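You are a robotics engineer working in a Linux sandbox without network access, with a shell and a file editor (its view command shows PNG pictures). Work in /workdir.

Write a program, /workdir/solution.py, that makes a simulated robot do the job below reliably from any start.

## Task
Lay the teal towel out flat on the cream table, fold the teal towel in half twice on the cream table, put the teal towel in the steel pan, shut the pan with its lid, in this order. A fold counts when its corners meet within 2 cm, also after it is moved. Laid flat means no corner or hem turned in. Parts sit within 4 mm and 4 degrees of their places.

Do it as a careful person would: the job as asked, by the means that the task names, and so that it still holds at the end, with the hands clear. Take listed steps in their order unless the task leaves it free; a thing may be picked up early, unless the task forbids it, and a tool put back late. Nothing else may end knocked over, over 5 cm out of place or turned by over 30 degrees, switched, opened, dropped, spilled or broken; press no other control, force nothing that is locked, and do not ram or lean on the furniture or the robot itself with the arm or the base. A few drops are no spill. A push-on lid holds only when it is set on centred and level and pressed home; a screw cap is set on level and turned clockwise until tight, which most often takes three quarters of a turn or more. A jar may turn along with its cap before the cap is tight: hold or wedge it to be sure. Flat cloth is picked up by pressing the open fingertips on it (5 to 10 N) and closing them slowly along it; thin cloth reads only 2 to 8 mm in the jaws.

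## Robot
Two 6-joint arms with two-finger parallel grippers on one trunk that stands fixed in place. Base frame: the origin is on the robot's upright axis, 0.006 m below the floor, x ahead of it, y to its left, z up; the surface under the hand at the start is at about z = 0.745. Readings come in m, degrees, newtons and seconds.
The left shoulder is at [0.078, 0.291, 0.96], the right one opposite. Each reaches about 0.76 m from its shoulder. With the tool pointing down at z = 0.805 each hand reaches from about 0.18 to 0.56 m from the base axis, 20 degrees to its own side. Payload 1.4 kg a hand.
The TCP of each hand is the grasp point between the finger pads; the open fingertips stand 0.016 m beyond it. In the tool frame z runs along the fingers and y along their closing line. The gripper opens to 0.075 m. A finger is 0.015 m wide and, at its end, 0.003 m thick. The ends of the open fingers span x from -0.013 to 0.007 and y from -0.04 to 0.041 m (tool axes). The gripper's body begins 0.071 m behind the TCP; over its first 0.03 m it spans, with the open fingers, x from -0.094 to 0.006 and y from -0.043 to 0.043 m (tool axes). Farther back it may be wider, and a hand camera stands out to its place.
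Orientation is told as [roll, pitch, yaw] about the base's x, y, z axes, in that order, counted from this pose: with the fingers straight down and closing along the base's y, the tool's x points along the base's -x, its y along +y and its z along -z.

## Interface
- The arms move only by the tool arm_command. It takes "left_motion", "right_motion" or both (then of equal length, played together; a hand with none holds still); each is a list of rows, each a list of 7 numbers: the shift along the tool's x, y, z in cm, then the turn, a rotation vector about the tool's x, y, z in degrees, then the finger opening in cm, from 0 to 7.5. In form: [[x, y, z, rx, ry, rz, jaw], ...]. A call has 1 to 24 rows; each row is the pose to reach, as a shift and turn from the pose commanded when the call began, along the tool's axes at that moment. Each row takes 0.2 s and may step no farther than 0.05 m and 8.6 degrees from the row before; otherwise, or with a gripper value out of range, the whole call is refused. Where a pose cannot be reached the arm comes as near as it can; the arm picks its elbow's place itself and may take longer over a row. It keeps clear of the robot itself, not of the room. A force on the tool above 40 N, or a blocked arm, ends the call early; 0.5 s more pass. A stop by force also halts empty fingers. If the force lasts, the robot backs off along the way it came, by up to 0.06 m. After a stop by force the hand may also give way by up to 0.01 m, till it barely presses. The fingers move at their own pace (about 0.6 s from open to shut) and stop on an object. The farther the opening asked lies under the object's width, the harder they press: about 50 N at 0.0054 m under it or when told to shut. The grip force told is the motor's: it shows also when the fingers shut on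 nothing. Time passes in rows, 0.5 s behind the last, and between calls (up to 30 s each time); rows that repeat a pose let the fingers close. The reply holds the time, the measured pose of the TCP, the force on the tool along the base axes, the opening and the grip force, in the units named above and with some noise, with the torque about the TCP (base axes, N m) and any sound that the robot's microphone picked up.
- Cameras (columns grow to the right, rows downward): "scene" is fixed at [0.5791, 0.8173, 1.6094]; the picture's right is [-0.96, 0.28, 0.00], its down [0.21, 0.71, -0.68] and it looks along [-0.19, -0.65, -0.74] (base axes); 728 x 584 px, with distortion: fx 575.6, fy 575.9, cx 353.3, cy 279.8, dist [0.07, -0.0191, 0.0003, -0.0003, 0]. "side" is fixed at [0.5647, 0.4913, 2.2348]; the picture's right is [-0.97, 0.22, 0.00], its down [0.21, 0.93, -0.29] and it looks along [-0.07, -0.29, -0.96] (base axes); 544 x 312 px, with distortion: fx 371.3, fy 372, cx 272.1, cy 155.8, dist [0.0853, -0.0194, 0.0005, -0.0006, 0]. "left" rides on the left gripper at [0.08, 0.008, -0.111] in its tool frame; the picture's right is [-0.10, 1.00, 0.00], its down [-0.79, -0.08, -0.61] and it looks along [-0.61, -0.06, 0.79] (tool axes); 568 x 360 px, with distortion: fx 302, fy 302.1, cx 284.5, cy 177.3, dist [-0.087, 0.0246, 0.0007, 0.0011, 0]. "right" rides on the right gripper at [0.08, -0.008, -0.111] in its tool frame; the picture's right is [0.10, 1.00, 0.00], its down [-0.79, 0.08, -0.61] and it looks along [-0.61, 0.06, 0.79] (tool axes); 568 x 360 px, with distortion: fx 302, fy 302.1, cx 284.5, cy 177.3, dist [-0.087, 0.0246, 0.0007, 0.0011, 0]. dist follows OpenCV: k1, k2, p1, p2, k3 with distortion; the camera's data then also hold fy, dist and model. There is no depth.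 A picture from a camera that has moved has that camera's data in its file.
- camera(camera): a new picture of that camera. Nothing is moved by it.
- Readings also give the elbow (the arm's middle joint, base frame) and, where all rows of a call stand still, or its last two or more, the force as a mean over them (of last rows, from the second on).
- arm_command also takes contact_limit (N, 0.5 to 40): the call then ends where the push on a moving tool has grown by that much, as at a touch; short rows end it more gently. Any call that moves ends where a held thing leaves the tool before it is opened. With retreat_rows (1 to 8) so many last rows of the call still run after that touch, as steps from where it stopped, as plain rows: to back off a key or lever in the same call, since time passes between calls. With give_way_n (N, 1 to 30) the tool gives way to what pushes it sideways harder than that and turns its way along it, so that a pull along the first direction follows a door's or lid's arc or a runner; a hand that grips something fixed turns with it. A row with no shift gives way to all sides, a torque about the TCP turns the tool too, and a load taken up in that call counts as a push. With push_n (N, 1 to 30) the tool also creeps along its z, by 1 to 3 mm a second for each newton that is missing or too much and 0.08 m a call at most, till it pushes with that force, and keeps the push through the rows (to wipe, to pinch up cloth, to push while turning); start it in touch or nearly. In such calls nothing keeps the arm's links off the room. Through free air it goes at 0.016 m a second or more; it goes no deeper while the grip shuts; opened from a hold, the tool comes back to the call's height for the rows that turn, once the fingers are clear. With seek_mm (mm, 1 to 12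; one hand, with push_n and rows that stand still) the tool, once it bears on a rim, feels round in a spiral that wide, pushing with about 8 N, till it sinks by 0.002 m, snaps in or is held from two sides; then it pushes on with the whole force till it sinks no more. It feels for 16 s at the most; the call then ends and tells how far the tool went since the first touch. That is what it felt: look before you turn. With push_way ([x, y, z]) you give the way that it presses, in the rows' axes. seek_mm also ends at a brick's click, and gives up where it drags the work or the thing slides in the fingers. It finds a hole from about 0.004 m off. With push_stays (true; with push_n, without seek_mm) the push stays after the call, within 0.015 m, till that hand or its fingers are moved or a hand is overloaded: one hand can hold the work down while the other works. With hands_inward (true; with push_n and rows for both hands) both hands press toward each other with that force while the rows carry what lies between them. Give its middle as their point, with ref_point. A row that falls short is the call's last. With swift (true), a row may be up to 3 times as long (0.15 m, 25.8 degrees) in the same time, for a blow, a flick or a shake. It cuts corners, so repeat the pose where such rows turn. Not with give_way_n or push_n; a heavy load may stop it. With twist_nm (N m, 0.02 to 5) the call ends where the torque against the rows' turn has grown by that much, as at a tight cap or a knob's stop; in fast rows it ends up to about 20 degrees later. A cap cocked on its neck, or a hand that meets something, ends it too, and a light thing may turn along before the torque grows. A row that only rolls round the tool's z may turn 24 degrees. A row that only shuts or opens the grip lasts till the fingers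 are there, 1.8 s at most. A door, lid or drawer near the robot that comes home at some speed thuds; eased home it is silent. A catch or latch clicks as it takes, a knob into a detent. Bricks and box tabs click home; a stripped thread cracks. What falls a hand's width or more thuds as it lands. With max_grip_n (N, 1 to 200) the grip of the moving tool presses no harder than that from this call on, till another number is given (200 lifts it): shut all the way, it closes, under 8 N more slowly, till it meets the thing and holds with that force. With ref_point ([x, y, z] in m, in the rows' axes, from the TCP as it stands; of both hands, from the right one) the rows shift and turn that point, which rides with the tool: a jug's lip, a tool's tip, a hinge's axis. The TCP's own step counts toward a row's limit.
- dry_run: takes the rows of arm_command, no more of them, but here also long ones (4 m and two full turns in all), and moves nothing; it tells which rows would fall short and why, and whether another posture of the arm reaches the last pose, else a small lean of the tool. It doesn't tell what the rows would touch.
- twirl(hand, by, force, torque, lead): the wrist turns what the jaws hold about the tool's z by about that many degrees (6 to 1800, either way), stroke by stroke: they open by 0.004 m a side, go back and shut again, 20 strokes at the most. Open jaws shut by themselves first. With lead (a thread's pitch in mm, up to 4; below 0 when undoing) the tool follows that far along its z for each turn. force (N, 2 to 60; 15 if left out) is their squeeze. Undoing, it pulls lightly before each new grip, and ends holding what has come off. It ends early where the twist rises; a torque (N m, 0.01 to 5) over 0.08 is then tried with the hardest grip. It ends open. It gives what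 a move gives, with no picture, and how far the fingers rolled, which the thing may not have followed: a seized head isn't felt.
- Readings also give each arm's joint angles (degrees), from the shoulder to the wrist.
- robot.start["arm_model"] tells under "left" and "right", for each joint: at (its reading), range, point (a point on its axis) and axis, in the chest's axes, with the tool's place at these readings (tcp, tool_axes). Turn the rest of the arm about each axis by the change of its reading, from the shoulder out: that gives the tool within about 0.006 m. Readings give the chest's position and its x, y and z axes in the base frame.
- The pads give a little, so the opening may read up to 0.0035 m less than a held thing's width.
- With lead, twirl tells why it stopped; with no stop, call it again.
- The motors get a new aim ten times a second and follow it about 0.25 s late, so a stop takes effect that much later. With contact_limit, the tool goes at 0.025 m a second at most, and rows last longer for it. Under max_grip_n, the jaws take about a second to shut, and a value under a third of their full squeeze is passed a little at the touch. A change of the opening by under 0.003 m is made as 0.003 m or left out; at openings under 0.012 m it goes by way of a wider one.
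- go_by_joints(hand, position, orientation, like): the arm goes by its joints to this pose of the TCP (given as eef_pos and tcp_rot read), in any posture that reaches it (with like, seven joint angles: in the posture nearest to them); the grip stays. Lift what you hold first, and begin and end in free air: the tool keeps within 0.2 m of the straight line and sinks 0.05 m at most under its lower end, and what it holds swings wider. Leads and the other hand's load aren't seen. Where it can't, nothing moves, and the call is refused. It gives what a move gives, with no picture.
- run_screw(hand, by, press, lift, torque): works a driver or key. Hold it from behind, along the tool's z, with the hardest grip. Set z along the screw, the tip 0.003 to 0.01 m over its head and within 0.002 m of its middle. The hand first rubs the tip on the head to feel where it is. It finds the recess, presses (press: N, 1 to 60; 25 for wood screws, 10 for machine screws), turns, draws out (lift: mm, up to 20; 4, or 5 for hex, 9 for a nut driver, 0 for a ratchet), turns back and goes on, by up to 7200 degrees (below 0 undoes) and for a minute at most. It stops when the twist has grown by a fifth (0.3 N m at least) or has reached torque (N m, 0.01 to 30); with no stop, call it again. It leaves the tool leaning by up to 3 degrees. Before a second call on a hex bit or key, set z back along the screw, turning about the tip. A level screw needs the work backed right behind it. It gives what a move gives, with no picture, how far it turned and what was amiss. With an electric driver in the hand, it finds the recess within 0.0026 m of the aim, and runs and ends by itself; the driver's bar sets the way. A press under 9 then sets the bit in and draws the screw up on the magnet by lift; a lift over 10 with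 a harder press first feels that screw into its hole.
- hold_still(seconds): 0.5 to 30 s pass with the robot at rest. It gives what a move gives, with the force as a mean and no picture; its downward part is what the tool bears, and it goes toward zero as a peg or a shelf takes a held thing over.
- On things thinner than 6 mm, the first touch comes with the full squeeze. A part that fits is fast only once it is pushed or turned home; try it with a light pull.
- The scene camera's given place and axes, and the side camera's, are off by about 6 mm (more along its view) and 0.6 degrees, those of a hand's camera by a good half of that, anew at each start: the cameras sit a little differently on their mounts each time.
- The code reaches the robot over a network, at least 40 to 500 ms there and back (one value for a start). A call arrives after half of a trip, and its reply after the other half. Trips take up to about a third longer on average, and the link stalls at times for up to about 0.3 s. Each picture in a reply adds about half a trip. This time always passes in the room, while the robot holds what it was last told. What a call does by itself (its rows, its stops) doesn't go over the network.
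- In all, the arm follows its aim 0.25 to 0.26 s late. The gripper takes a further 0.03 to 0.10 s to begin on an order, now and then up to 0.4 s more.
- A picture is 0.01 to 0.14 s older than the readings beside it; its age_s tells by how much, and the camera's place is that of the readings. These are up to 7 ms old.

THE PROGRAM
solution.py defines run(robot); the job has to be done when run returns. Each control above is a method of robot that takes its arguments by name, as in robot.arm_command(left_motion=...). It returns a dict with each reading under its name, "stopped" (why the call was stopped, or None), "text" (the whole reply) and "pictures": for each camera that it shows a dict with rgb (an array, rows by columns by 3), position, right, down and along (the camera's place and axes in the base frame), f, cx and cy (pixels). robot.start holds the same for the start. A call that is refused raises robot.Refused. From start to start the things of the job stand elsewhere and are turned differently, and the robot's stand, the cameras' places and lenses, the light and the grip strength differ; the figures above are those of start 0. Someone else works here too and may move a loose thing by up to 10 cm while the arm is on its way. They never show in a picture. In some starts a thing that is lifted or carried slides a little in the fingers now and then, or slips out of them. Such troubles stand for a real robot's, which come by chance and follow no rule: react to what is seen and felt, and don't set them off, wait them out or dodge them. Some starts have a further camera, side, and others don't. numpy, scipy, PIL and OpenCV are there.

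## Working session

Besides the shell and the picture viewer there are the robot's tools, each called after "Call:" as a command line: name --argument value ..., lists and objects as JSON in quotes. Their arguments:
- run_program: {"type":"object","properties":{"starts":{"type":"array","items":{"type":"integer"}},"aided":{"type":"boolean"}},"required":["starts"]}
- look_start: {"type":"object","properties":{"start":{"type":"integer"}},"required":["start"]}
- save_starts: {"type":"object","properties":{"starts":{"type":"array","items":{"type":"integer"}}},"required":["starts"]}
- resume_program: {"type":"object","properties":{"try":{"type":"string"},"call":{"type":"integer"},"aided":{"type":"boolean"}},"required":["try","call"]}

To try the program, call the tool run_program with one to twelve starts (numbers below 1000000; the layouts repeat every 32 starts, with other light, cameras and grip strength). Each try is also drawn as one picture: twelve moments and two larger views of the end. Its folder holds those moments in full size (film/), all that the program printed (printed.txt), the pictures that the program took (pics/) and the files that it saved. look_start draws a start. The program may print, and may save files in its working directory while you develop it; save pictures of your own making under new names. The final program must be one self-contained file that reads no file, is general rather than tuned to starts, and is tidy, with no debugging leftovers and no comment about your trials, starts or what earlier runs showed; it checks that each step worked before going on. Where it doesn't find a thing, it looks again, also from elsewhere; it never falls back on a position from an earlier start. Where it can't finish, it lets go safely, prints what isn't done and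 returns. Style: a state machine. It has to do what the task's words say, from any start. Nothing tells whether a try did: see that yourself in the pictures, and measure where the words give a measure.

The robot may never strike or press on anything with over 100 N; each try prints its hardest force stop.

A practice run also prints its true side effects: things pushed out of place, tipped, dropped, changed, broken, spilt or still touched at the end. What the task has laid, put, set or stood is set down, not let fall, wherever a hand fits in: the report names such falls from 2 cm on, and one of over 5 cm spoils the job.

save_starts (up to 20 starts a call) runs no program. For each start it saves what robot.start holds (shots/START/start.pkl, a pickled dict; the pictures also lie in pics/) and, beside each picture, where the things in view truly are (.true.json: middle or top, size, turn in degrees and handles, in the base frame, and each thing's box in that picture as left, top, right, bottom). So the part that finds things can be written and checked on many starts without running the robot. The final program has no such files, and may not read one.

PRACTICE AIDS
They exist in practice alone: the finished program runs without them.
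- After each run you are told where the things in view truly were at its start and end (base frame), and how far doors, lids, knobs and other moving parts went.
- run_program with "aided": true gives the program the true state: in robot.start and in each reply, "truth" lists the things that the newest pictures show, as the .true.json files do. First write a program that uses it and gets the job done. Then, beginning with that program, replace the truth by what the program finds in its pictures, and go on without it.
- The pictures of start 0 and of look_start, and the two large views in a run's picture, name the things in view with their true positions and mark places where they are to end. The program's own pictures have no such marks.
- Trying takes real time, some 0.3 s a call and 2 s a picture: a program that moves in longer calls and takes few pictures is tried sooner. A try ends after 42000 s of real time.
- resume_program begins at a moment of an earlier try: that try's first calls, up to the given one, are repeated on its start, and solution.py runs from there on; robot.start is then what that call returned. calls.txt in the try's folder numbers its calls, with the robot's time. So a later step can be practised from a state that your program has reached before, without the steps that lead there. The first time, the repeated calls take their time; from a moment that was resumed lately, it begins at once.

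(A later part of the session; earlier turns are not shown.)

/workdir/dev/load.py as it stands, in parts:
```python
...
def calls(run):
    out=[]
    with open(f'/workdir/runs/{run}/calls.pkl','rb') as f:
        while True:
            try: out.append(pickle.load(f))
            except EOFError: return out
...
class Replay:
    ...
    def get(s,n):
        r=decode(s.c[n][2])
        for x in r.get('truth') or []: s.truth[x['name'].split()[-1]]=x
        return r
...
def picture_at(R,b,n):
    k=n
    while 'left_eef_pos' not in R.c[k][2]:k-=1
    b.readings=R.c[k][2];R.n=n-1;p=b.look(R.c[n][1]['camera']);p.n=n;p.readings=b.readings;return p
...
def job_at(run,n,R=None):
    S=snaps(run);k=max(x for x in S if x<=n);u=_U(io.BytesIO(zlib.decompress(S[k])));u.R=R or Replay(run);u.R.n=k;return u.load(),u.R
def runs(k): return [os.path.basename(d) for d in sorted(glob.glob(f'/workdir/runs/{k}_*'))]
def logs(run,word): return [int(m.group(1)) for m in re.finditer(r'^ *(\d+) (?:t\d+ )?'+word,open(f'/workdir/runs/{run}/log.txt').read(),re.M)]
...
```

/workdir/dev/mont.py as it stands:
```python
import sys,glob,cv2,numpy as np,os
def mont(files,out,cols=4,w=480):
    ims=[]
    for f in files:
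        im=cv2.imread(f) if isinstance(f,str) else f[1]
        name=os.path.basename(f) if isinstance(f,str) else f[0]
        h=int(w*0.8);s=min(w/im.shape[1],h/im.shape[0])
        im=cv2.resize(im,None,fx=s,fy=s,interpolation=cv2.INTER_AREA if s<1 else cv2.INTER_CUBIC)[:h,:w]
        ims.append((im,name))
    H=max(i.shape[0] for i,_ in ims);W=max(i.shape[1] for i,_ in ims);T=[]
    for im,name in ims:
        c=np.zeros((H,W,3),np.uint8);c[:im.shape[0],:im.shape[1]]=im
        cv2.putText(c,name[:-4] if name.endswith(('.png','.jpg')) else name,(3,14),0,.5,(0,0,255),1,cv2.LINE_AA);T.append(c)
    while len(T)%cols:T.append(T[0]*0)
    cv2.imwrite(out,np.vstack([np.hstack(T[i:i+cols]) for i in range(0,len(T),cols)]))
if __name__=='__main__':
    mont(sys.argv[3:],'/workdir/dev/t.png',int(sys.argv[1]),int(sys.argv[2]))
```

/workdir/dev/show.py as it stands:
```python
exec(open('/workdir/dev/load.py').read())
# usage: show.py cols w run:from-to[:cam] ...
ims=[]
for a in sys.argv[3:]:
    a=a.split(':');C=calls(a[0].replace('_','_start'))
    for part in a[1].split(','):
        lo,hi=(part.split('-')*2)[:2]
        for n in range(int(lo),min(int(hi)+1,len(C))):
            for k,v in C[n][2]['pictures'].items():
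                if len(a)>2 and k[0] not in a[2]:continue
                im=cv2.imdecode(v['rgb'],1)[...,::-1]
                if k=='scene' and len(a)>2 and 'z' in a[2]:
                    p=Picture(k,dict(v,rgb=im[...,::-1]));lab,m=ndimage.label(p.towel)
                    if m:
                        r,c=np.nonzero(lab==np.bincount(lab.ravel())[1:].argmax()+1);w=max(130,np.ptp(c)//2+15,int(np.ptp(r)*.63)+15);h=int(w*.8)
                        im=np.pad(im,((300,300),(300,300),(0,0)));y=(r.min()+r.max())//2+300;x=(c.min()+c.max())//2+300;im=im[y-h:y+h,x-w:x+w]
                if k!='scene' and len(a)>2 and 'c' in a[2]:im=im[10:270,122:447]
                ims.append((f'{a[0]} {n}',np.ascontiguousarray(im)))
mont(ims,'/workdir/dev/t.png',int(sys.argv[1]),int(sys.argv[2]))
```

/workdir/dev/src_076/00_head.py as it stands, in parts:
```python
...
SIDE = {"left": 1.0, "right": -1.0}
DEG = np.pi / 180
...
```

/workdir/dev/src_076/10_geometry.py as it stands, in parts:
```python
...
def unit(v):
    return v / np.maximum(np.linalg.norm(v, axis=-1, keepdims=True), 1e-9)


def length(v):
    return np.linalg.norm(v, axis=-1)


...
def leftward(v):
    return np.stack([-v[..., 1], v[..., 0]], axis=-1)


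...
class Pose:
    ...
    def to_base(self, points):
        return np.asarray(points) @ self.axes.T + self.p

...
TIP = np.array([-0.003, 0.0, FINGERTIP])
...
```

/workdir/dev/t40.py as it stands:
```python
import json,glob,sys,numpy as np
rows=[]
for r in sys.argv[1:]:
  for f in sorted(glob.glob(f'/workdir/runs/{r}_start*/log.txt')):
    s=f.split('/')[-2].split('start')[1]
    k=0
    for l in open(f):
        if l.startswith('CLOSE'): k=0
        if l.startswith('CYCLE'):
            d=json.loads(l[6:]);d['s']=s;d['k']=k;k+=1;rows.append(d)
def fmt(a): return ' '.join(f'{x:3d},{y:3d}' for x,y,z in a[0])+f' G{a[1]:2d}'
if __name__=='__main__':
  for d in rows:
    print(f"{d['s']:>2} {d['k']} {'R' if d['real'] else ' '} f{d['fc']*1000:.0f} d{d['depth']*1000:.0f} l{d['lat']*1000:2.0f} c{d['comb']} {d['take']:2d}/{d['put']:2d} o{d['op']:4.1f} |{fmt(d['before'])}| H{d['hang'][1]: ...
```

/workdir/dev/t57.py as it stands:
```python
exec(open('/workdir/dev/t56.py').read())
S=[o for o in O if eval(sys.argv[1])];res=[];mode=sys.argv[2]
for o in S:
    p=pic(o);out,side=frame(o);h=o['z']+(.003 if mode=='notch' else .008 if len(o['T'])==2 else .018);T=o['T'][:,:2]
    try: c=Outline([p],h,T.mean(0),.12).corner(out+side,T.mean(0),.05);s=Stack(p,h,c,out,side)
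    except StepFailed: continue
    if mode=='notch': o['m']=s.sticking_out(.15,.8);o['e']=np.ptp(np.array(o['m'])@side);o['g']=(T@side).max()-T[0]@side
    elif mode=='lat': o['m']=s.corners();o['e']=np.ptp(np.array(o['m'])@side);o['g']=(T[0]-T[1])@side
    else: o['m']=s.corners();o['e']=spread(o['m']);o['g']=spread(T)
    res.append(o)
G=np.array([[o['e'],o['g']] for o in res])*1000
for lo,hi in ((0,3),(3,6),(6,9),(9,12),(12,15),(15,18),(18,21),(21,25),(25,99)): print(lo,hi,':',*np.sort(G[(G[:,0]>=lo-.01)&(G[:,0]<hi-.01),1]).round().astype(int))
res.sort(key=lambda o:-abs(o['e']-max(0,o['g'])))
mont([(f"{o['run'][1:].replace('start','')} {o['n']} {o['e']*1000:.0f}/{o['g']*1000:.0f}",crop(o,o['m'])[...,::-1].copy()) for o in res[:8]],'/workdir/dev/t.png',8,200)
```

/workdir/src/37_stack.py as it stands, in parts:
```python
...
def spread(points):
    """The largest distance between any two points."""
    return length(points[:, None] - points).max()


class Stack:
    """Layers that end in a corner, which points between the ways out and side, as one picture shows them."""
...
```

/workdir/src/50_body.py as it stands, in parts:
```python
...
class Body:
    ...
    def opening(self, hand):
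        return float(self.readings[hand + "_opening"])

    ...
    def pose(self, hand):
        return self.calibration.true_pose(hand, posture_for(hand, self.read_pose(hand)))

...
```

View /workdir/dev/t.png

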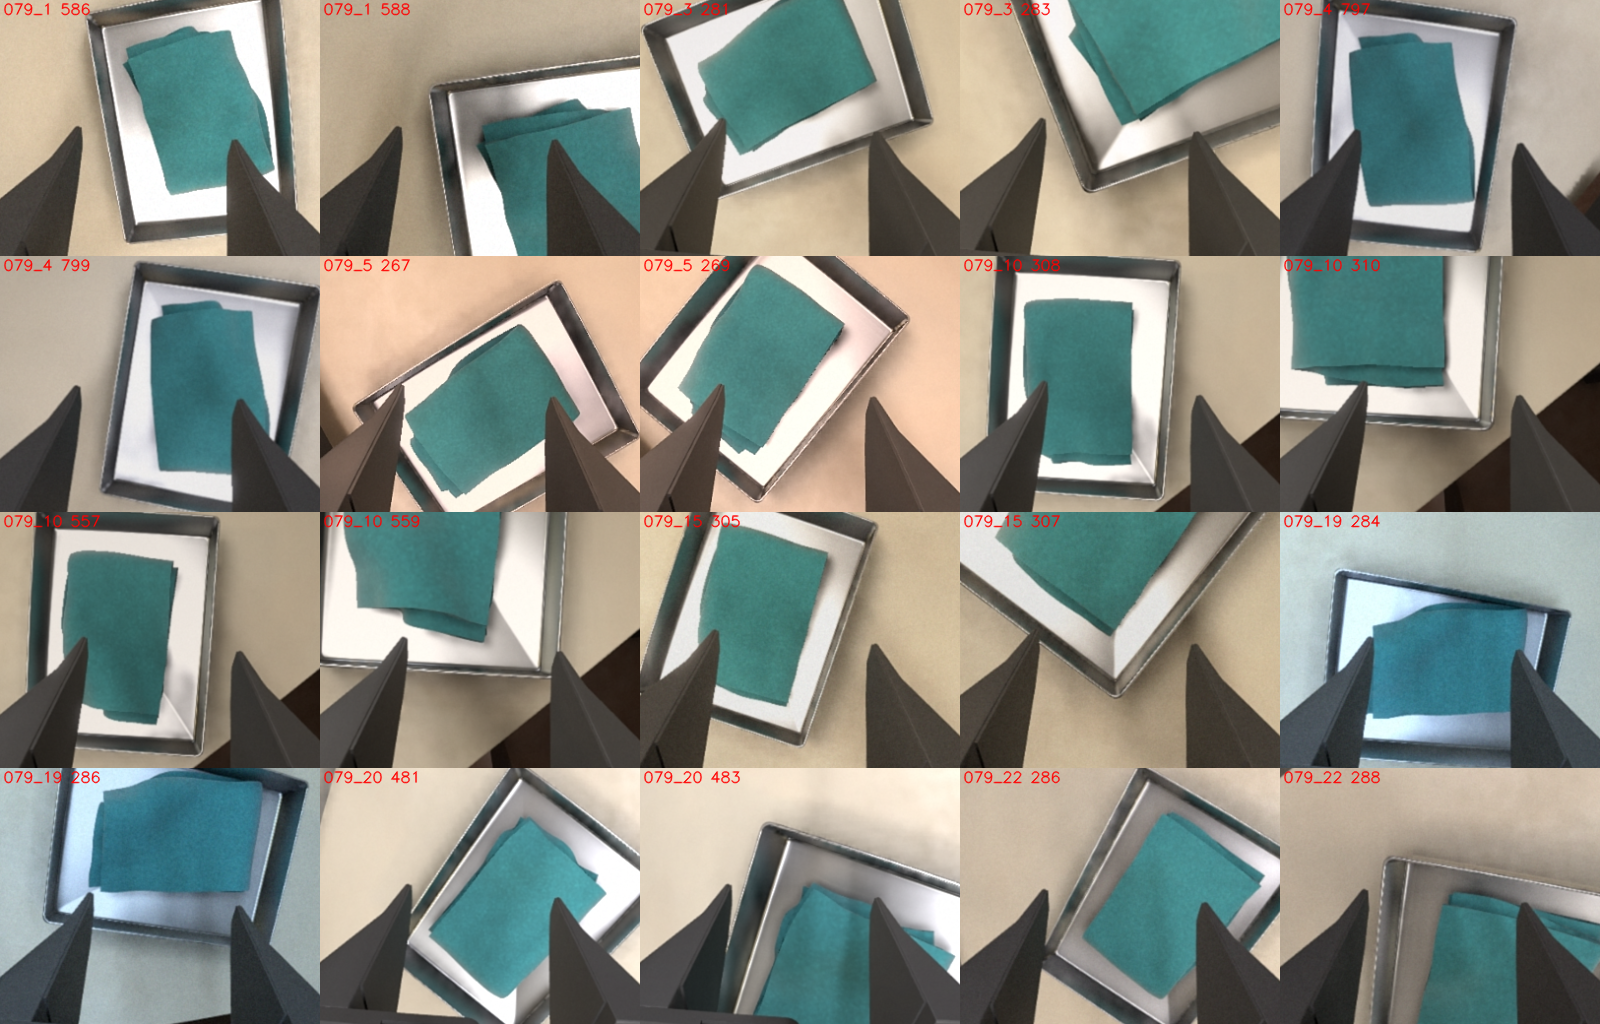

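```bash
cd /workdir; cat dev/t53.py; python3 dev/t53.py 074 | cut -c1-230; grep -n "pick(" dev/exp_b.py dev/exp_b2.py dev/exp_b3.py | cut -c1-260
```

```text
import sys
__name__='x';exec(open('/workdir/dev/t40.py').read())
for d in rows: print(f"{d['s']:>2} {d['n']:3d}{'R' if d['real'] else ' '} f{d['fc']*1000:.0f} t{d['t0']}-{d['t1']} d{d['depth']*1000:.0f} h{d['hang']:3d} E{d['end']} {d['take']}/{d['put']} o{d['ops'][0]:4.1f},{d['ops'][2]:4.1f} |{fmt(d['before'])}|{fmt(d['after'])}")
12 839  f18 t12-28 d38 h-25 E30 20/20 o11.2,10.5 |  4, -5  -4,  0   4,  0   3, 21 G26|  5,  0  -2,  0   2,  0   5, 23 G25
12 859  f26 t12-40 d38 h  0 E30 0/0 o15.0,13.3 |  5,  0  -2,  0   2,  0   5, 23 G25| 13,  4  -3,  0   3,  0   5, 21 G23
13 531  f26 t18-40 d38 h  0 E30 12/12 o 7.5, 7.3 | -3,  1 -10, -4  10,  4  -2, 10 G21| -2, -2  -8, -3   8,  3   0,  5 G17
13 553  f18 t12-28 d28 h  0 E30 0/0 o12.6,11.2 | -2, -2  -8, -3   8,  3   0,  5 G17| -9,  7  -7, -2   7,  2   3,  8 G17
13 575  f18 t12-40 d38 h  0 E30 20/20 o12.6,11.8 | -9,  7  -7, -2   7,  2   3,  8 G17| -6, 27  -8, -1   8,  1   5,  0 G30
16 784  f26 t12-40 d38 h-25 E30 12/12 o12.6,10.9 |  2, -1   0,  0   0,  0   8, 13 G15| -1,  3  -1,  0   1,  0   7,  9 G12
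16 805  f18 t12-40 d38 h-25 E15 0/0 o13.2,11.8 | -1,  3  -1,  0   1,  0   7,  9 G12|  7,  8  -3, -3   3,  3   6,  7 G16
16 825  f18 t18-40 d38 h  0 E15 0/0 o 8.3, 7.7 |  7,  8  -3, -3   3,  3   6,  7 G16|  3, 18  -5, -2   5,  2   9, 11 G22
16 848R f18 t12-28 d28 h  0 E20 0/0 o 9.3, 8.6 |  3, 18  -5, -2   5,  2   9, 11 G22| 10, 29  -5, -3   5,  3   8,  6 G34
 2 365  f18 t12-40 d28 h  0 E30 12/12 o10.9, 9.3 |  0, -1  -1,  1   1, -1   5, 14 G17|  0,  2   1, -1  -1,  1   4,  9 G10
 2 386  f18 t18-28 d38 h  0 E30 0/0 o11.5,11.2 |  0,  2   1, -1  -1,  1   4,  9 G10|  1,  4   3,  0  -3,  0   4, 10 G12
 2 410R f26 t18-40 d28 h  0 E10 0/0 o13.4,13.4 |  1,  4   3,  0  -3,  0   4, 10 G12| -5, -4   1, -5  -1,  5   8, 15 G23
 2 719  f26 t18-40 d38 h  0 E15 12/12 o 9.0, 7.4 |  3,  3  -3,  4   3, -4   9,  9 G15| -3, -3  -5,  2   5, -2  14, 12 G23
 2 741  f26 t18-28 d28 h-25 E30 0/0 o13.8,11.8 | -3, -3  -5,  2   5, -2  14, 12 G23| -7,  0  -4,  0   4,  0  13, 12 G23
 2 762  f18 t12-40 d38 h-25 E15 0/0 o13.1,12.2 | -7,  0  -4,  0   4,  0  13, 12 G23|  1,  6  -4, -1   4,  1  14, 10 G21
 2 784  f18 t12-28 d38 h-25 E30 0/0 o12.5,12.2 |  1,  6  -4, -1   4,  1  14, 10 G21|  2,  8  -6, -2   6,  2  11,  6 G19
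 2 803  f26 t18-40 d28 h-25 E30 0/0 o 8.0, 8.0 |  2,  8  -6, -2   6,  2  11,  6 G19|-84, 53  -4, -3   4,  3   8,  6 G103
21 287  f18 t12-28 d28 h  0 E30 20/20 o12.2,10.8 |-15, -3  -4,  0   4,  0   1, 10 G21|-19,  0  -4,  0   4,  0   7,  9 G28
21 308  f26 t18-40 d28 h-25 E30 0/0 o13.2,12.0 |-19,  0  -4,  0   4,  0   7,  9 G28|-18, -1  -2, -1   2,  1   4, 10 G25
24 453  f18 t18-40 d38 h-25 E15 0/0 o 6.4, 5.2 | -7,  0   1,  0  -1, -1   0, 10 G12| 44,197   2,  1  -2, -1   6,  9 G203
24 851  f26 t12-28 d38 h  0 E30 0/0 o13.3,12.5 | -6, -4 -11, -8  11,  8   3, 22 G33| -3, -2  -9,-10   9, 10   6, 27 G40
27 262  f18 t12-28 d28 h  0 E15 20/20 o10.3, 9.9 |-11, -6  -4, -2   4,  2   2, 13 G23|-22,-14  -7,  5   7, -5   6,  4 G34
31 415  f18 t18-40 d38 h  0 E30 6/6 o16.0, 7.0 |-11, -4  -6,  0   6,  0  -2, 14 G20|-72,195  -9,  1   9, -1   6,  6 G213
 6 274  f26 t18-40 d28 h  0 E30 12/12 o 8.4, 8.0 | 10, -5  -3, -1   3,  1   7, 24 G28|  8,  8   0,  2   0, -2   8, 19 G22
 6 294  f26 t18-28 d38 h-25 E30 0/0 o12.2,11.0 |  8,  8   0,  2   0, -2   8, 19 G22| 17, 11   2,  0  -2,  0  10, 21 G25
 6 318R f26 t12-40 d28 h-25 E10 0/0 o14.1,12.9 | 17, 11   2,  0  -2,  0  10, 21 G25| 12, -6   3, -5  -3,  5  10, 17 G23
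dev/exp_b3.py:60:    N=pick(3,5,7)
dev/exp_b3.py:62:        X=dict(fc=pick(.02,.026,.032),tilt=pick(14,28),depth=pick(.026,.036,.046),psi=pick(12,22,32),pre=pick(0,.06),h=pick(.025,.04),lean=pick(0,15),sq=40)
dev/exp_b3.py:69:def _fa2(self): Job.FOLDING_GRIP=pick(.034,.048);return _fa(self)
```

```bash
cd /workdir; cat > dev/t65.py <<'E'
exec(open('/workdir/dev/load.py').read())
# fold 2: sources of the lateral error
for k in sys.argv[1:]:
 for run in runs(k):
    L=open(f'/workdir/runs/{run}/log.txt').read();R=None
    for m in re.finditer(r'^ *(\d+) pair (\d+) (\w+).*\n.*took.*\n.*\n *(\d+) fold2 (\w+) (.*)depth (\d+) aside (\d+) open (\S+)\n *(\d+) pair (\d+) (\w+).*\n *(\d+) held2',L,re.M):
        n,hand,d,a,nd=int(m[4]),m[5],int(m[7]),int(m[8]),int(m[13]);f=lambda *v:max(int(x) for x in v if x!='None')/2;um,lm=f(m[2],m[3]),f(m[11],m[12])
        job,R=job_at(run,n,R);b=job.body;z=job.scene.table_z
        T=lambda i:next((np.array(x['own_corners']) for x in R.c[i][2].get('truth') or [] if 'towel' in x['name']),None)
        def tip(i): b.readings=R.c[i][2];return b.tip(hand)[:2]
        nc=[i for i in range(n+1,nd) if R.c[i][0]=='camera'][0]
        F=T(nd+2);k4=np.argsort(F[:,2]);F=F[k4,:2];C=T(nc)[k4,:2];D=T(nd)[k4,:2];G=T(n-3)[k4,:2];B=T(int(m[1]))[k4,:2]
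        if spread(F)>.05: continue
        c=job.shape.corners;e=SIDE[hand];out=unit(c[1,e]-c[1,-e]);far=-e*leftward(out)
        tg=Stack(picture_at(R,b,nc),z+.008,C[:2].mean(0),-out,far).corner
        g=lambda v:'%3d'%np.round(1000*np.asarray(v)@far)
        print(f"{run[9:]:2} err{g(F[2:].mean(0)-F[:2].mean(0))} | aim{g(tg-far*lm/1000-C[:2].mean(0))} lowmove{g((C-F)[:2].mean(0))} tip{g(tip(nd)-tg+far*(a+lm-um+2)/1000)} | a-um {a-um:4.1f} true before{g(B[2:].mean(0)-tip(n-3))} gripped{g(G[2:].mean(0)-tip(n-3))} down{g(D[2:].mean(0)-tip(nd))} final{g(F[2:].mean(0)-tip(nd))} {m[6]}")
E
python3 dev/t65.py 079
```

```text
1  err -4 | aim -4 lowmove  1 tip  1 | a-um 41.0 true before 41 gripped 38 down 39 final 40 0 -30 [457, 119] 
10 err  9 | aim -2 lowmove  1 tip  2 | a-um 33.0 true before 33 gripped 40 down 42 final 44 0 -25 [460, 67] 
10 err -1 | aim  0 lowmove  1 tip  0 | a-um 39.0 true before 36 gripped 37 down 38 final 40 0 -25 [465, 77] 
11 err -4 | aim -2 lowmove  0 tip  0 | a-um 36.5 true before 34 gripped 33 down 37 final 37 12 -20 [457, 9] 
11 err  3 | aim  1 lowmove  0 tip  0 | a-um 36.0 true before 36 gripped 37 down 39 final 40 12 -20 [456, 3] 
15 err -3 | aim -2 lowmove  0 tip -1 | a-um 42.0 true before 46 gripped 42 down 40 final 45 0 -25 [457, 78] 
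17 err 11 | aim 12 lowmove  1 tip  1 | a-um 44.5 true before 40 gripped 35 down 38 final 42 0 -35 [447, 124] 
19 err  2 | aim -3 lowmove  1 tip  4 | a-um 41.5 true before 43 gripped 37 down 29 final 44 0 -20 [462, 93] 
20 err -6 | aim -1 lowmove  2 tip  1 | a-um 41.5 true before 38 gripped 37 down 32 final 36 0 -30 [464, 107] 
22 err  5 | aim -3 lowmove  1 tip  2 | a-um 37.5 true before 43 gripped 43 down 44 final 44 0 -30 [456, 96] 
3  err -7 | aim -7 lowmove  1 tip  2 | a-um 41.5 true before 42 gripped 40 down 37 final 41 0 -30 [457, 115] 
4  err -5 | aim -3 lowmove  0 tip  4 | a-um 42.0 true before 41 gripped 34 down 33 final 38 0 -35 [443, 105] 
4  err  6 | aim -1 lowmove  0 tip  4 | a-um 33.5 true before 34 gripped 35 down 39 final 39 0 -30 [454, 93] 
5  err 16 | aim  8 lowmove  2 tip  4 | a-um 43.5 true before 45 gripped 41 down 45 final 48 0 -25 [455, 74] 
5  err  6 | aim  6 lowmove  1 tip  0 | a-um 39.0 true before 40 gripped 39 down 40 final 41 0 -25 [453, 71] 
7  err -3 | aim  0 lowmove  1 tip  0 | a-um 43.0 true before 40 gripped 36 down 33 final 41 0 -15 [457, 54] 
7  err -1 | aim  0 lowmove  0 tip  1 | a-um 38.5 true before 33 gripped 37 down 31 final 38 0 -15 [461, 53] 
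7  err -3 | aim  0 lowmove  0 tip  2 | a-um 39.5 true before 39 gripped 38 down 38 final 37 0 -15 [459, -54] 
```

```bash
cd /workdir; cat > dev/t66.py <<'E'
exec(open('/workdir/dev/load.py').read())
for k in sys.argv[1:]:
 for run in runs(k):
    L=open(f'/workdir/runs/{run}/log.txt').read();R=None
    for m in re.finditer(r'^ *(\d+) pair (\d+) (\w+).*\n.*took.*\n.*\n *(\d+) fold2 (\w+) (.*)depth (\d+) aside (\d+) open (\S+)\n *(\d+) pair (\d+) (\w+).*\n *(\d+) held2',L,re.M):
        n,hand,nd=int(m[4]),m[5],int(m[13])
        job,R=job_at(run,n,R);b=job.body;z=job.scene.table_z
        T=lambda i:next((np.array(x['own_corners']) for x in R.c[i][2].get('truth') or [] if 'towel' in x['name']),None)
        c=job.shape.corners;e=SIDE[hand];out=unit(c[1,e]-c[1,-e]);far=-e*leftward(out);o=[]
        for i in range(int(m[1])-12,nd):
            if R.c[i][0]!='camera' or T(i) is None: continue
            p=picture_at(R,b,i);sg=1 if p.name==hand else -1;C=T(i);C=C[np.argsort(-sg*C[:,:2]@out)[:2]]
            try: tg=Stack(p,z+.008,C[:,:2].mean(0),sg*out,far).corner;o.append(f"{p.name[0]}{1000*(tg@far-(C[:,:2]@far).max()):3.0f}")
            except StepFailed: o.append(p.name[0]+'  ?')
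            if n<i<n+5: o[-1]+=f"(z{1000*(C[:,2].max()-z):2.0f} {np.round(p.posture/DEG).astype(int)})"
        print(f"{run[9:]:2}",*o)
E
python3 dev/t66.py 079; cat src/40_calibration.py
```

```text
1  s -4 l -2 r -4 l -1 l -7 r -4 l -2 r -4 r -5 r -2(z 7 [ 39  47  66  49  19 101]) r -6
10 s  1 l -3 r -5 l -4 l -6 r -3 l -1 r -3 r -2 r -3(z10 [33 46 68 55 20 93]) r -1
10 s -1 l -3 r -2 l -3 l -5 r -2 l  1 r -1 r -2 r -0(z 9 [34 48 64 57 20 94]) r -2
11 s -2 l -4 r -1 l -1 l -3 r -1 l  1 r -0 r -1 r -1(z 8 [23 54 52 78 26 64]) r -5
11 s -2 l -4 r -2 l -2 l -3 r -1 l -1 r -1 r -2 r  0(z 7 [ 26  37  80  54  21 110]) r -6
15 s -1 l -7 r -7 l -6 l -8 r -5 l -6 r -5 r -6 r -5(z 7 [35 44 73 49 18 95]) r -2
17 s -5 l  0 r -7 l  0 l -4 r -4 l  2 r -4 r -3 r 12(z 8 [ 36  56  49  62  28 101]) r  4
19 s -0 l -4 r -2 l -4 l -2 r -3 l -4 r -3 r -4 r -1(z 8 [36 48 69 50 20 98]) r -5
19 s -1 l -3 r -3 l -3 l -6 r -3 l  0 r -3 r -4 r -1(z 8 [35 48 70 49 20 98]) r -5
20 s -3 l  1 r -4 l -1 l -6 r -2 l -0 r -2 r -4 r -1(z 6 [ 37  50  65  51  18 102]) r -3
22 s -4 l -5 r -3 l -3 l -2 r -4 l -7 r -4 r -2 r -0(z13 [ 36  44  70  51  19 100]) r -9
3  l -1 r -9 r -8 l -3 l-13 r -8 l -3 r -8 r -8 r -8(z 9 [ 38  46  70  47  20 101]) r -2
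4  s  2 l -1 r 16 l -1 l -3 r -1 l -1 r -1 r -2 r -1(z 7 [ 54  50  60  58 -20 -90]) r -1
4  s -5 l -2 r -2 l -1 l -1 r -1 l -4 r -1 r -0 r -1(z 7 [ 52  48  64  55 -19 -93]) r -1
5  s -4 l -5 r -4 l -3 l -3 r -2 l -4 r -2 r -1 r  8(z 8 [32 55 50 66 28 93]) r -2
5  s -9 l -2 r -9 l -1 l -8 r -6 l -1 r -6 r -5 r  5(z13 [32 54 52 65 28 93]) r -3
7  s -2 l -1 r -2 l -2 l -6 r -1 l  1 r -1 r -2 r  1(z 7 [32 40 75 53 19 94]) r -1
7  s -3 l  0 r -2 l -1 l -6 r -2 l  3 r -3 r -1 r -0(z 8 [32 41 74 53 20 94]) r -6
7  s -1 l -1 r -2 r -2 r -6 l -1 r -2 l -1 l -1 l  0(z 7 [-54  60  40  77  27  87]) l -1


# ---------------------------------------------------------------- self-calibration

TIP_CORNERS = np.array([[0.006, 0.039, FINGERTIP], [0.006, -0.039, FINGERTIP]])


class Calibration:
    """How far the joints and the cameras truly lie from what is told of them."""

    ARM_SPREAD = np.r_[np.array([0.6, 0.4, 0.4, 2, 2, 2]) * DEG, 0.002, 0.002, 0.002]
    MOUNT_SPREAD = np.array([0.003, 0.003, 0.006, 0.4 * DEG, 0.4 * DEG, 0.4 * DEG])
    PLAY = np.repeat([0.0015, 0.2 * DEG], 3)

    def __init__(self, mounts):
        self.mounts = mounts
        self.joint_errors = {hand: np.zeros(6) for hand in HANDS}
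        self.arm_shifts = {hand: np.zeros(3) for hand in HANDS}
        self.mount_errors = {name: np.zeros(6) for name in HANDS + ("scene",)}

    def true_pose(self, hand, read_posture):
        return forward(hand, read_posture + self.joint_errors[hand])[0].shifted(self.arm_shifts[hand])

    def read_posture(self, hand, true_pose):
        return posture_for(hand, true_pose.shifted(-self.arm_shifts[hand])) - self.joint_errors[hand]

    def mount(self, hand):
        return self.mounts[hand].nudged(self.mount_errors[hand])

    def camera(self, picture):
        if picture.name in HANDS:
            return self.true_pose(picture.name, picture.posture) @ self.mount(picture.name)
        return picture.told.nudged(self.mount_errors[picture.name])

    def find_fingertips(self, pictures):
        """Pairs of an open fingertip and its pixel; only the fingers are dark in all of a hand's pictures."""
        brightest = np.max([picture.smooth.mean(axis=2) for picture in pictures], axis=0)
        found = []
        for tip in TIP_CORNERS:
            left, top = pictures[0].project(tip, self.mounts[pictures[0].name]).astype(int) - 35
            patch = brightest[top:top + 85, left:left + 70]
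            labels, _ = ndimage.label(patch < (np.percentile(patch, 80) + np.percentile(patch[-15:], 10)) / 2)
            finger = labels[-1][labels[-1] > 0]
            if finger.size:
                rows, columns = np.nonzero(labels == np.bincount(finger).argmax())
                end = rows <= rows.min() + 1
                if rows.min() > 3 and end.sum() < 20:
                    found.append((tip, np.array([left + columns[end].mean(), top + rows.min() - 0.5])))
        return found

    def adopt(self, x):
        """Take on errors given in units of their spread. In mid reach the TCP is read nearly true."""
        for hand, errors in zip(HANDS, x[:30].reshape(2, 15)):
            arm = errors[:9] * self.ARM_SPREAD
            middle = Pose(np.array([0.4, 0.2 * SIDE[hand], 0.85]), TOOL_DOWN)
            self.joint_errors[hand] = arm[:6]
            self.arm_shifts[hand] = arm[6:] + middle.p - forward(hand, posture_for(hand, middle) + arm[:6])[0].p
            self.mount_errors[hand] = errors[9:] * self.MOUNT_SPREAD
        self.mount_errors["scene"] = x[30:36] * self.MOUNT_SPREAD * 1.7

    def fit(self, fixes, places, pictures):
        """Fit all errors, the things' places and the table's height; gives the places and each fix's misfit."""
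        tips = [(own[0], *found) for own in ([p for p in pictures if p.name == hand] for hand in HANDS) if own
                for found in self.find_fingertips(own)]
        weights = [np.linalg.inv(np.linalg.cholesky(fix.covariance + np.diag(self.PLAY ** 2) * (fix.picture.name in HANDS)))
                   for fix in fixes]

        def placed(x):
            return {name: places[name].nudged(np.r_[0.05 * shift[:2], 0.02 * x[36], 0, 0, 0.1 * shift[2]])
                    for name, shift in zip(places, x[37:].reshape(-1, 3))}

        def misfits(x):
            self.adopt(x)
            moved = placed(x)
            errors = [(moved[fix.name] @ fix.camera).inverse() @ self.camera(fix.picture) for fix in fixes]
            return np.array([weight @ np.r_[e.p, turn_vector(e.axes)] for weight, e in zip(weights, errors)])

        def residuals(x, scale):
            misfit = misfits(x)
            sizes = length(misfit)[:, None] + 1e-9
            return np.concatenate([(misfit * robust(sizes, scale) / sizes).ravel(), x]
                                  + [robust((p.project(tip, self.mount(p.name)) - pixel) / 1.5, scale) for p, tip, pixel in tips])

        best = np.zeros(37 + 3 * len(places))
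        for scale in (12, 3):
            best = least_squares(residuals, best, args=(scale,), max_nfev=25, ftol=1e-4).x
        remaining = length(misfits(best))
        for picture in pictures:
            picture.camera = self.camera(picture)
        return placed(best), remaining
```

```bash
cd /workdir; python3 dev/t55.py 079 078 | cut -c1-200; sed -i 's/res\[:8\]/res[:16]/' dev/t57.py; python3 dev/t57.py "o['run'][:3] in ('078','079') and len(o['T'])==4 and o['dist']<.375" all;  python3 - <<'E'
import pickle
O=pickle.load(open('/workdir/dev/corners2.pkl','rb'))
print([(o['run'][9:],o['n'],round(o['dist'],2),round(o['el']),round(o['az'])) for o in O if o['run'][:3] in ('078','079') and len(o['T'])==4 and o['dist']<.375 and o['el']>65])
E
```

```text
1289 [((2, np.False_, 0.4, 60), 134), ((4, np.False_, 0.2, 45), 107), ((4, np.False_, 0.2, 60), 104), ((2, np.False_, 0.25, 75), 103), ((4, np.False_, 0.25, 75), 77), ((2, np.False_, 0.35, 75), 62), (
0 3 : 14 14 31
3 6 : 12 12 24
6 9 : 14 17 17 19
9 12 : 14 14 14 16 29
12 15 : 12 14 16 16 17 17
15 18 : 11 14 17 17 17 17 17 17 19 23 25 25 25 26
18 21 : 17 17 17 18 20 20 24 25 26 32
21 25 : 16 19
25 99 : 12 14 17 17 18 18 20 25 32 34 34
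[('1', 580, np.float64(0.27), 69, -146), ('1', 588, np.float64(0.28), 82, -113), ('10', 302, np.float64(0.26), 72, 139), ('10', 310, np.float64(0.28), 86, -118), ('10', 318, np.float64(0.36), 87, -149), ('10', 326, np.float64(0.21), 75, -79), ('10', 551, np.float64(0.26), 75, 139), ('10', 559, np.float64(0.28), 85, -131), ('10', 663, np.float64(0.36), 74, -171), ('11', 747, np.float64(0.29), 83, -87), ('11', 1197, np.float64(0.28), 84, -73), ('11', 1222, np.float64(0.26), 68, 47), ('15', 299, np.float64(0.26), 72, 124), ('15', 307, np.float64(0.28), 89, 18), ('19', 280, np.float64(0.27), 71, 81), ('19', 299, np.float64(0.21), 76, -148), ('20', 483, np.float64(0.28), 75, -156), ('22', 288, np.float64(0.27), 78, -150), ('3', 275, np.float64(0.27), 69, 93), ('3', 283, np.float64(0.28), 86, 118), ('3', 377, np.float64(0.37), 81, 138), ('4', 766, np.float64(0.37), 72, -151), ('4', 793, np.float64(0.27), 70, -147), ('5', 263, np.float64(0.27), 71, 98), ('5', 277, np.float64(0.37), 82, -127), ('7', 1157, np.float64(0.28), 86, -89), ('24', 99, np.float64(0.26), 72, 87), ('24', 107, np.float64(0.28), 87, 83), ('24', 176, np.float64(0.34), 75, -177)]
```

View /workdir/dev/t.png

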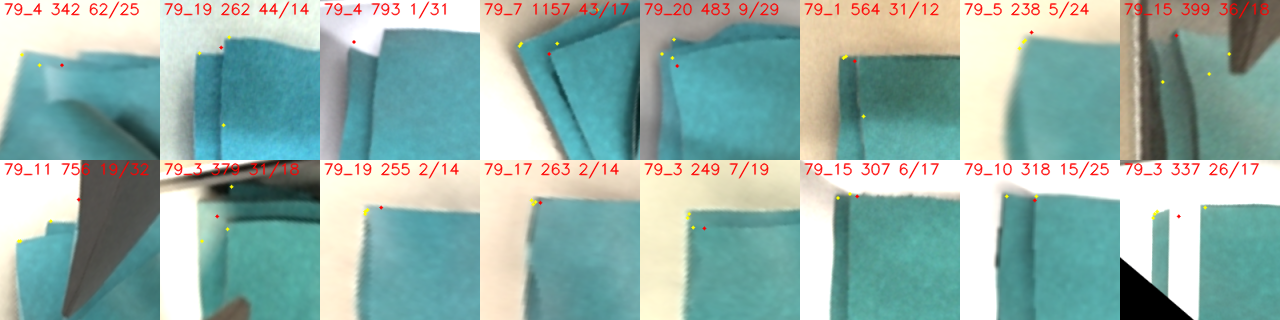

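```bash
cd /workdir; cat > dev/t67.py <<'E'
exec(open('/workdir/dev/load.py').read())
for k in sys.argv[1:]:
 for run in runs(k):
    R=None
    for n in logs(run,'took 2'):
        job,R=job_at(run,n,R);b=job.body;z=job.scene.table_z
        T=lambda i:next((np.array(x['own_corners']) for x in R.c[i][2].get('truth') or [] if 'towel' in x['name']),None)
        hand='left' if R.c[n][2]['left_opening']<.03 else 'right'
        P=[i for i in range(n-8,n) if 'push_n' in R.c[i][1]];o=[]
        for i in P[:2]+[n]:
            b.readings=R.c[i][2];p=b.pose(hand);jaw=b.opening(hand);f=[p.to_base(TIP+[0,s*jaw/2,0]) for s in (1,-1)];f.sort(key=lambda q:q[2])
            if i==P[0]: C=T(i);k2=np.argsort(length(C-f[0]))[:2];k2=k2[np.argsort(C[k2,2])];out=unit((f[0]-f[1])[:2]);o.append(f"gap{1000*(f[0]-C[k2])[:,:2]@out//1} cz{(1000*(C[k2,2]-z))//1}")
            o.append(f"z{1000*(f[0][2]-z):3.0f}")
        d=-1000*(T(n)[k2]-b.tip(hand))@p.axes
        print(f"{run[9:]:2} {n:4} o{jaw*1000:4.1f}",*o,*d.round().astype(int))
E
python3 dev/t67.py 079; python3 dev/show.py 6 260 079_1:208,211,241,244,274,277:lc 079_4:510,513,543,546,576,579:lc 079_5:554,557,586,589,621,624:lc
```

```text
1   225 o13.6 gap[9. 8.] cz[1. 7.] z  0 z  1 z 18 [32 -5 -1] [43 -7 10]
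1   258 o 6.7 gap[15. 11.] cz[1. 7.] z  0 z  0 z 21 [ 23 -28  -7] [44 -5 22]
1   291 o 6.9 gap[14.  9.] cz[1. 5.] z  0 z  0 z 21 [37 -6  5] [43 -3 24]
1   537 o 3.9 gap[11. 10.] cz[1. 6.] z  0 z  5 z 18 [ 34 -10   6] [42 -7 13]
1   894 o 3.9 gap[14. 12.] cz[ 4. 13.] z  0 z  3 z 22 [34 -5  7] [40 -1 13]
1  1149 o 3.9 gap[10.  8.] cz[3. 9.] z  0 z  6 z 22 [37 -8  3] [41 -2 12]
10  224 o 4.0 gap[5. 8.] cz[3. 8.] z  2 z  5 z 19 [ 37 -11   7] [40  3 -5]
10  259 o 4.0 gap[ 8. 10.] cz[3. 8.] z  2 z  5 z 24 [ 37 -13   3] [43  2 -3]
10  472 o 4.0 gap[7. 6.] cz[3. 8.] z  2 z  8 z 22 [ 36 -10   7] [42 -7 11]
10  507 o 4.0 gap[10.  7.] cz[ 5. 10.] z  2 z  6 z 23 [34 -5 10] [41 -2 18]
11  692 o 3.9 gap[8. 9.] cz[ 4. 18.] z  1 z  2 z 24 [ 35 -25  -9] [36  2  5]
11  727 o 4.0 gap[11. 11.] cz[ 6. 21.] z  1 z  4 z 23 [ 34 -22 -10] [35  0 11]
11 1176 o 3.9 gap[13.  8.] cz[1. 7.] z  1 z  8 z 20 [ 32 -11 -14] [39 -9 -9]
15  256 o 4.1 gap[ 5. 10.] cz[0. 6.] z -2 z  2 z 24 [37 -6 12] [47 -1 16]
17  243 o 4.0 gap[11. 11.] cz[ 4. 10.] z  0 z  4 z 19 [ 32 -10   7] [38 -7 12]
19  235 o 4.0 gap[13. 13.] cz[3. 8.] z  1 z  6 z 20 [ 33 -20  -2] [41 -2 15]
19  786 o 3.7 gap[10. 12.] cz[ 4. 12.] z  1 z  4 z 22 [ 32 -14  -2] [42  2 19]
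20  430 o 4.0 gap[6. 7.] cz[ 5. 10.] z -0 z  1 z 22 [34 -8  6] [40 -5 10]
22  235 o 4.0 gap[9. 5.] cz[2. 8.] z -1 z  1 z 26 [ 45 -20   2] [41  6 14]
3   229 o 4.0 gap[11. 15.] cz[1. 8.] z -2 z  6 z 18 [34 -9 -1] [46 -3 10]
4   322 o 4.4 gap[9. 5.] cz[0. 7.] z -1 z  1 z 21 [ 32 -16   0] [ 37 -13  11]
4   527 o13.3 gap[5. 6.] cz[0. 5.] z -1 z  3 z 17 [ 18 -34  -2] [ 40 -14  22]
4   560 o 5.9 gap[1. 4.] cz[0. 3.] z -1 z -1 z 22 [ 31 -16   2] [41 -3 37]
4   593 o 5.9 gap[6. 9.] cz[0. 5.] z -1 z  1 z 22 [ 33 -17   3] [43 -4 32]
4   748 o 4.1 gap[6. 6.] cz[2. 7.] z -1 z  5 z 20 [ 35 -26   4] [ 35 -12   5]
5   218 o 4.2 gap[10.  8.] cz[2. 7.] z -1 z -0 z 26 [ 39 -23   0] [42 -4 18]
5   570 o13.4 gap[8. 9.] cz[ 2. 14.] z -1 z  2 z 19 [ 36 -20   8] [40  0 24]
5   602 o 5.4 gap[7. 9.] cz[ 3. 18.] z -1 z  3 z 21 [36 -3 15] [33  0 34]
5   637 o 5.8 gap[13. 10.] cz[ 6. 14.] z -1 z  2 z 25 [37 -7 11] [38  2 27]
5   799 o 4.2 gap[7. 8.] cz[ 2. 10.] z -1 z -1 z 26 [34 -8 -1] [44 -2  7]
5  1042 o 4.2 gap[6. 9.] cz[2. 9.] z -1 z  5 z 23 [ 35 -10   3] [44 -3 11]
7   295 o 4.3 gap[ 9. 10.] cz[ 5. 16.] z -2 z  4 z 20 [32 -1 14] [38  2 24]
7   576 o 4.3 gap[11.  9.] cz[ 3. 17.] z -2 z  6 z 18 [33 -6  6] [41  3 10]
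7  1137 o 4.3 gap[9. 9.] cz[1. 6.] z  0 z  8 z 23 [32 11  1] [43  9  5]
```

View /workdir/dev/t.png

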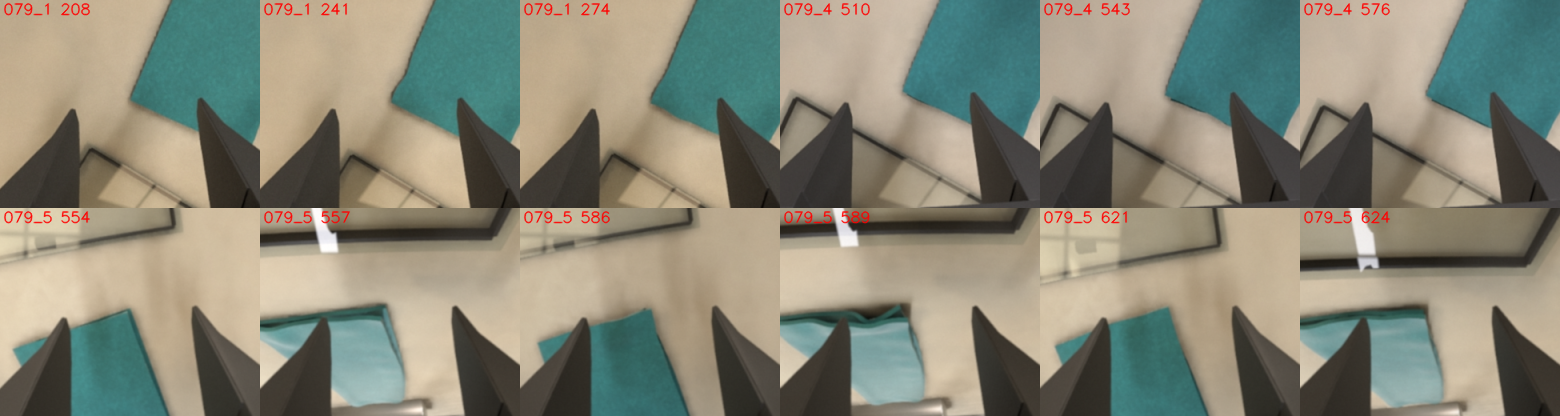

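```bash
cd /workdir; sed -n '/^579 /,+3p' runs/079_start19/log.txt | cut -c1-200; sed -n '/^366 /,/^460 /p;/^921 /,/^990 /p' runs/079_start11/log.txt | grep -E "shape|site" | cut -c1-230; for s in 4 7 15; do sed -n '/CLEAR_SITE/,/INSPECT/p' runs/079_start$s/log.txt | head -12 | cut -c1-120; done; python3 - <<'E'
exec(open('/workdir/dev/load.py').read())
for r in ('079_start4','079_start7','079_start15'):
    C=calls(r)
    for n in range(39,45):
        c=C[n][2];L=[x for x in c.get('truth') or [] if 'lid' in x['name']]
        if 'left_opening' in c: print(r,n,c['t'],c['left_eef_pos'],c['left_tcp_rot'],c['left_opening'],c['left_wrist_force'],L and (L[0]['centre'],L[0]['yaw'],L[0]['tilt']))
E
```

```text
579 t1047 FOLD_ONCE 
609 t1101 INSPECT 
     615 shape [392, 110] yaw 1 area 0.064 size [152, 447] w [140, 113] l [432, 442] ang [99, 101, 153, 108] rag 22 | gaps [-3, 1, 5] [1, -1, 5] at [[453, 332, 12], [461, -113, 8]]
615 t1116 GRAB 
     381 shape [440, -27] yaw -5 area 0.130 size [300, 451] w [283, 287] l [438, 434] ang [136, 109, 96, 97] rag 12 | open 1.0 [[560, -255, 5], [596, 175, 21], [313, 200, 10], [271, -236, 2]]
     391 shape [427, -24] yaw -4 area 0.131 size [303, 449] w [286, 291] l [441, 437] ang [136, 108, 96, 95] rag 12 | open 1.0 [[554, -253, 4], [581, 181, 21], [295, 208, 7], [260, -234, 3]]
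     434 shape [503, -18] yaw 0 area 0.131 size [303, 448] w [286, 295] l [440, 433] ang [123, 107, 100, 98] rag 10 | open 1.0 [[655, -238, 7], [650, 198, 17], [362, 203, 7], [361, -239, 4]]
     937 shape [498, -16] yaw 2 area 0.129 size [302, 451] w [293, 288] l [417, 437] ang [100, 96, 117, 106] rag 21 | open 1.0 [[655, -229, 2], [642, 214, 5], [348, 200, 2], [375, -204, 2]]
31 t65 CLEAR_SITE 
     35 locate left True 0.80 moved 3 lid err [-3, -1, 2] 0.2
   STOP 42 row 10 (left hand): the held thing left the tool
   FAILED at 42 guide:1435 < swing:1705 < set_down:1720 < shift:1728 < clear_site:1981
CLEAR_SITE: something slipped out of the fingers
42 t90 RECOVER [0.0]
48 t102 CLEAR_SITE 
     50 locate scene True 0.93 moved 74 lid err [0, -1, 2] 0.1
     52 locate left True 0.82 moved 3 lid err [-3, -1, 2] 0.5
     63 site [420, 140] 0 lid gap 26
63 t128 CLEAR_SITE 
     65 site [420, 140] 0 lid gap 26
31 t49 CLEAR_SITE 
     35 locate left True 0.86 moved 4 lid err [-2, 4, 2] 0.1
   STOP 42 row 6 (left hand): the held thing left the tool
   FAILED at 42 guide:1435 < swing:1705 < set_down:1720 < shift:1728 < clear_site:1981
CLEAR_SITE: something slipped out of the fingers
42 t71 RECOVER [0.0]
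48 t80 CLEAR_SITE 
     50 locate scene True 0.93 moved 30 lid err [0, 2, 2] -0.1
     52 locate left True 0.91 moved 3 lid err [-3, 3, 2] -0.1
   FAILED at 60 grasp:1670 < take:1676 < shift:1727 < clear_site:1981
CLEAR_SITE: the fingers missed the lid's knob
60 t96 RECOVER 
32 t52 CLEAR_SITE 
     36 locate left True 0.76 moved 5 lid err [-5, -1, 2] -1.3
   STOP 43 row 15 (left hand): the held thing left the tool
   FAILED at 43 guide:1435 < swing:1705 < set_down:1720 < shift:1728 < clear_site:1981
CLEAR_SITE: something slipped out of the fingers
43 t74 RECOVER [0.0]
49 t82 CLEAR_SITE 
     51 locate scene True 0.98 moved 64 lid err [-2, 1, 2] -0.2
     53 locate left True 0.59 moved 8 lid err [-10, 0, 2] -1.6
     64 site [420, 70] 0 lid gap 40
64 t104 CLEAR_SITE 
     66 locate scene True 0.98 moved 11 lid err [-2, 1, 2] -0.4
079_start4 39 83.9 [0.3815, 0.3907, 0.7748] [-2.1, -2.2, 10.6] 0.0651 [0.0, 0.4, 0.6] ([0.384, 0.387, 0.759], -109.0, 0)
079_start4 40 85.8 [0.3815, 0.3899, 0.7744] [-2.3, -2.3, 10.6] 0.0311 [0.3, 0.0, -0.8] ([0.384, 0.388, 0.76], -109.0, 0)
079_start4 41 87.2 [0.3775, 0.3886, 0.7872] [-2.3, -1.4, 10.6] 0.0311 [0.9, -0.3, -3.2] ([0.381, 0.387, 0.772], -109.0, 1)
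079_start4 42 90.5 [0.4267, 0.489, 0.8047] [-2.1, -3.0, 21.2] 0.0 [0.6, 0.1, -0.3] ([0.416, 0.452, 0.759], -102.0, 0)
079_start4 43 92.9 [0.4258, 0.4883, 0.8378] [-2.1, -2.3, 21.2] 0.05 [-0.4, -1.1, -1.0] ([0.416, 0.452, 0.759], -102.0, 0)
079_start4 44 94.5 [0.4237, 0.4859, 0.9089] [-2.2, -1.8, 21.2] 0.05 [-1.3, -0.7, -1.5] ([0.416, 0.452, 0.759], -102.0, 0)
079_start7 39 65.8 [0.4359, 0.2526, 0.7844] [0.1, 1.1, 1.9] 0.065 [-3.7, 0.2, 1.9] ([0.438, 0.25, 0.768], 63.0, 0)
079_start7 40 67.7 [0.435, 0.2521, 0.7821] [0.0, 1.1, 2.0] 0.0309 [-0.9, 0.1, -0.6] ([0.438, 0.252, 0.768], 63.0, 0)
079_start7 41 68.7 [0.4299, 0.2527, 0.7931] [0.2, 2.4, 2.0] 0.0309 [-0.7, 0.2, -4.1] ([0.433, 0.253, 0.778], 63.0, 1)
079_start7 42 71.1 [0.4311, 0.3256, 0.8112] [-0.2, 0.9, 5.2] 0.0 [0.6, -0.3, 0.3] ([0.435, 0.282, 0.768], 65.0, 0)
079_start7 43 73.1 [0.4292, 0.3256, 0.8466] [-0.2, 1.4, 5.2] 0.05 [0.0, -0.5, -1.2] ([0.435, 0.282, 0.768], 65.0, 0)
079_start7 44 74.3 [0.4257, 0.3258, 0.9199] [0.0, 2.0, 5.2] 0.05 [-3.5, -0.3, -2.1] ([0.435, 0.282, 0.768], 65.0, 0)
079_start15 39 66.5 [0.3825, 0.3171, 0.7799] [-1.1, 0.0, 55.4] 0.0652 [-0.7, -0.2, 1.3] ([0.381, 0.319, 0.753], -24.0, 0)
079_start15 40 67.2 [0.3816, 0.3178, 0.7711] [-1.0, 0.1, 55.5] 0.0652 [0.0, -0.3, 0.3] ([0.381, 0.319, 0.753], -24.0, 0)
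079_start15 41 69.2 [0.3809, 0.3178, 0.7694] [-0.9, 0.2, 55.5] 0.031 [0.5, 0.5, 0.5] ([0.381, 0.319, 0.753], -24.0, 0)
079_start15 42 70.1 [0.3754, 0.3169, 0.7827] [0.0, 1.0, 55.5] 0.031 [-2.6, -0.6, -3.8] ([0.376, 0.318, 0.766], -24.0, 1)
079_start15 43 73.6 [0.3559, 0.397, 0.7964] [-0.7, -0.8, 16.0] 0.0 [-2.7, -0.8, -1.7] ([0.362, 0.379, 0.753], -54.0, 0)
079_start15 44 75.6 [0.3525, 0.3966, 0.8317] [-0.8, -0.5, 16.0] 0.05 [0.6, -0.2, -1.3] ([0.362, 0.379, 0.753], -54.0, 0)
```

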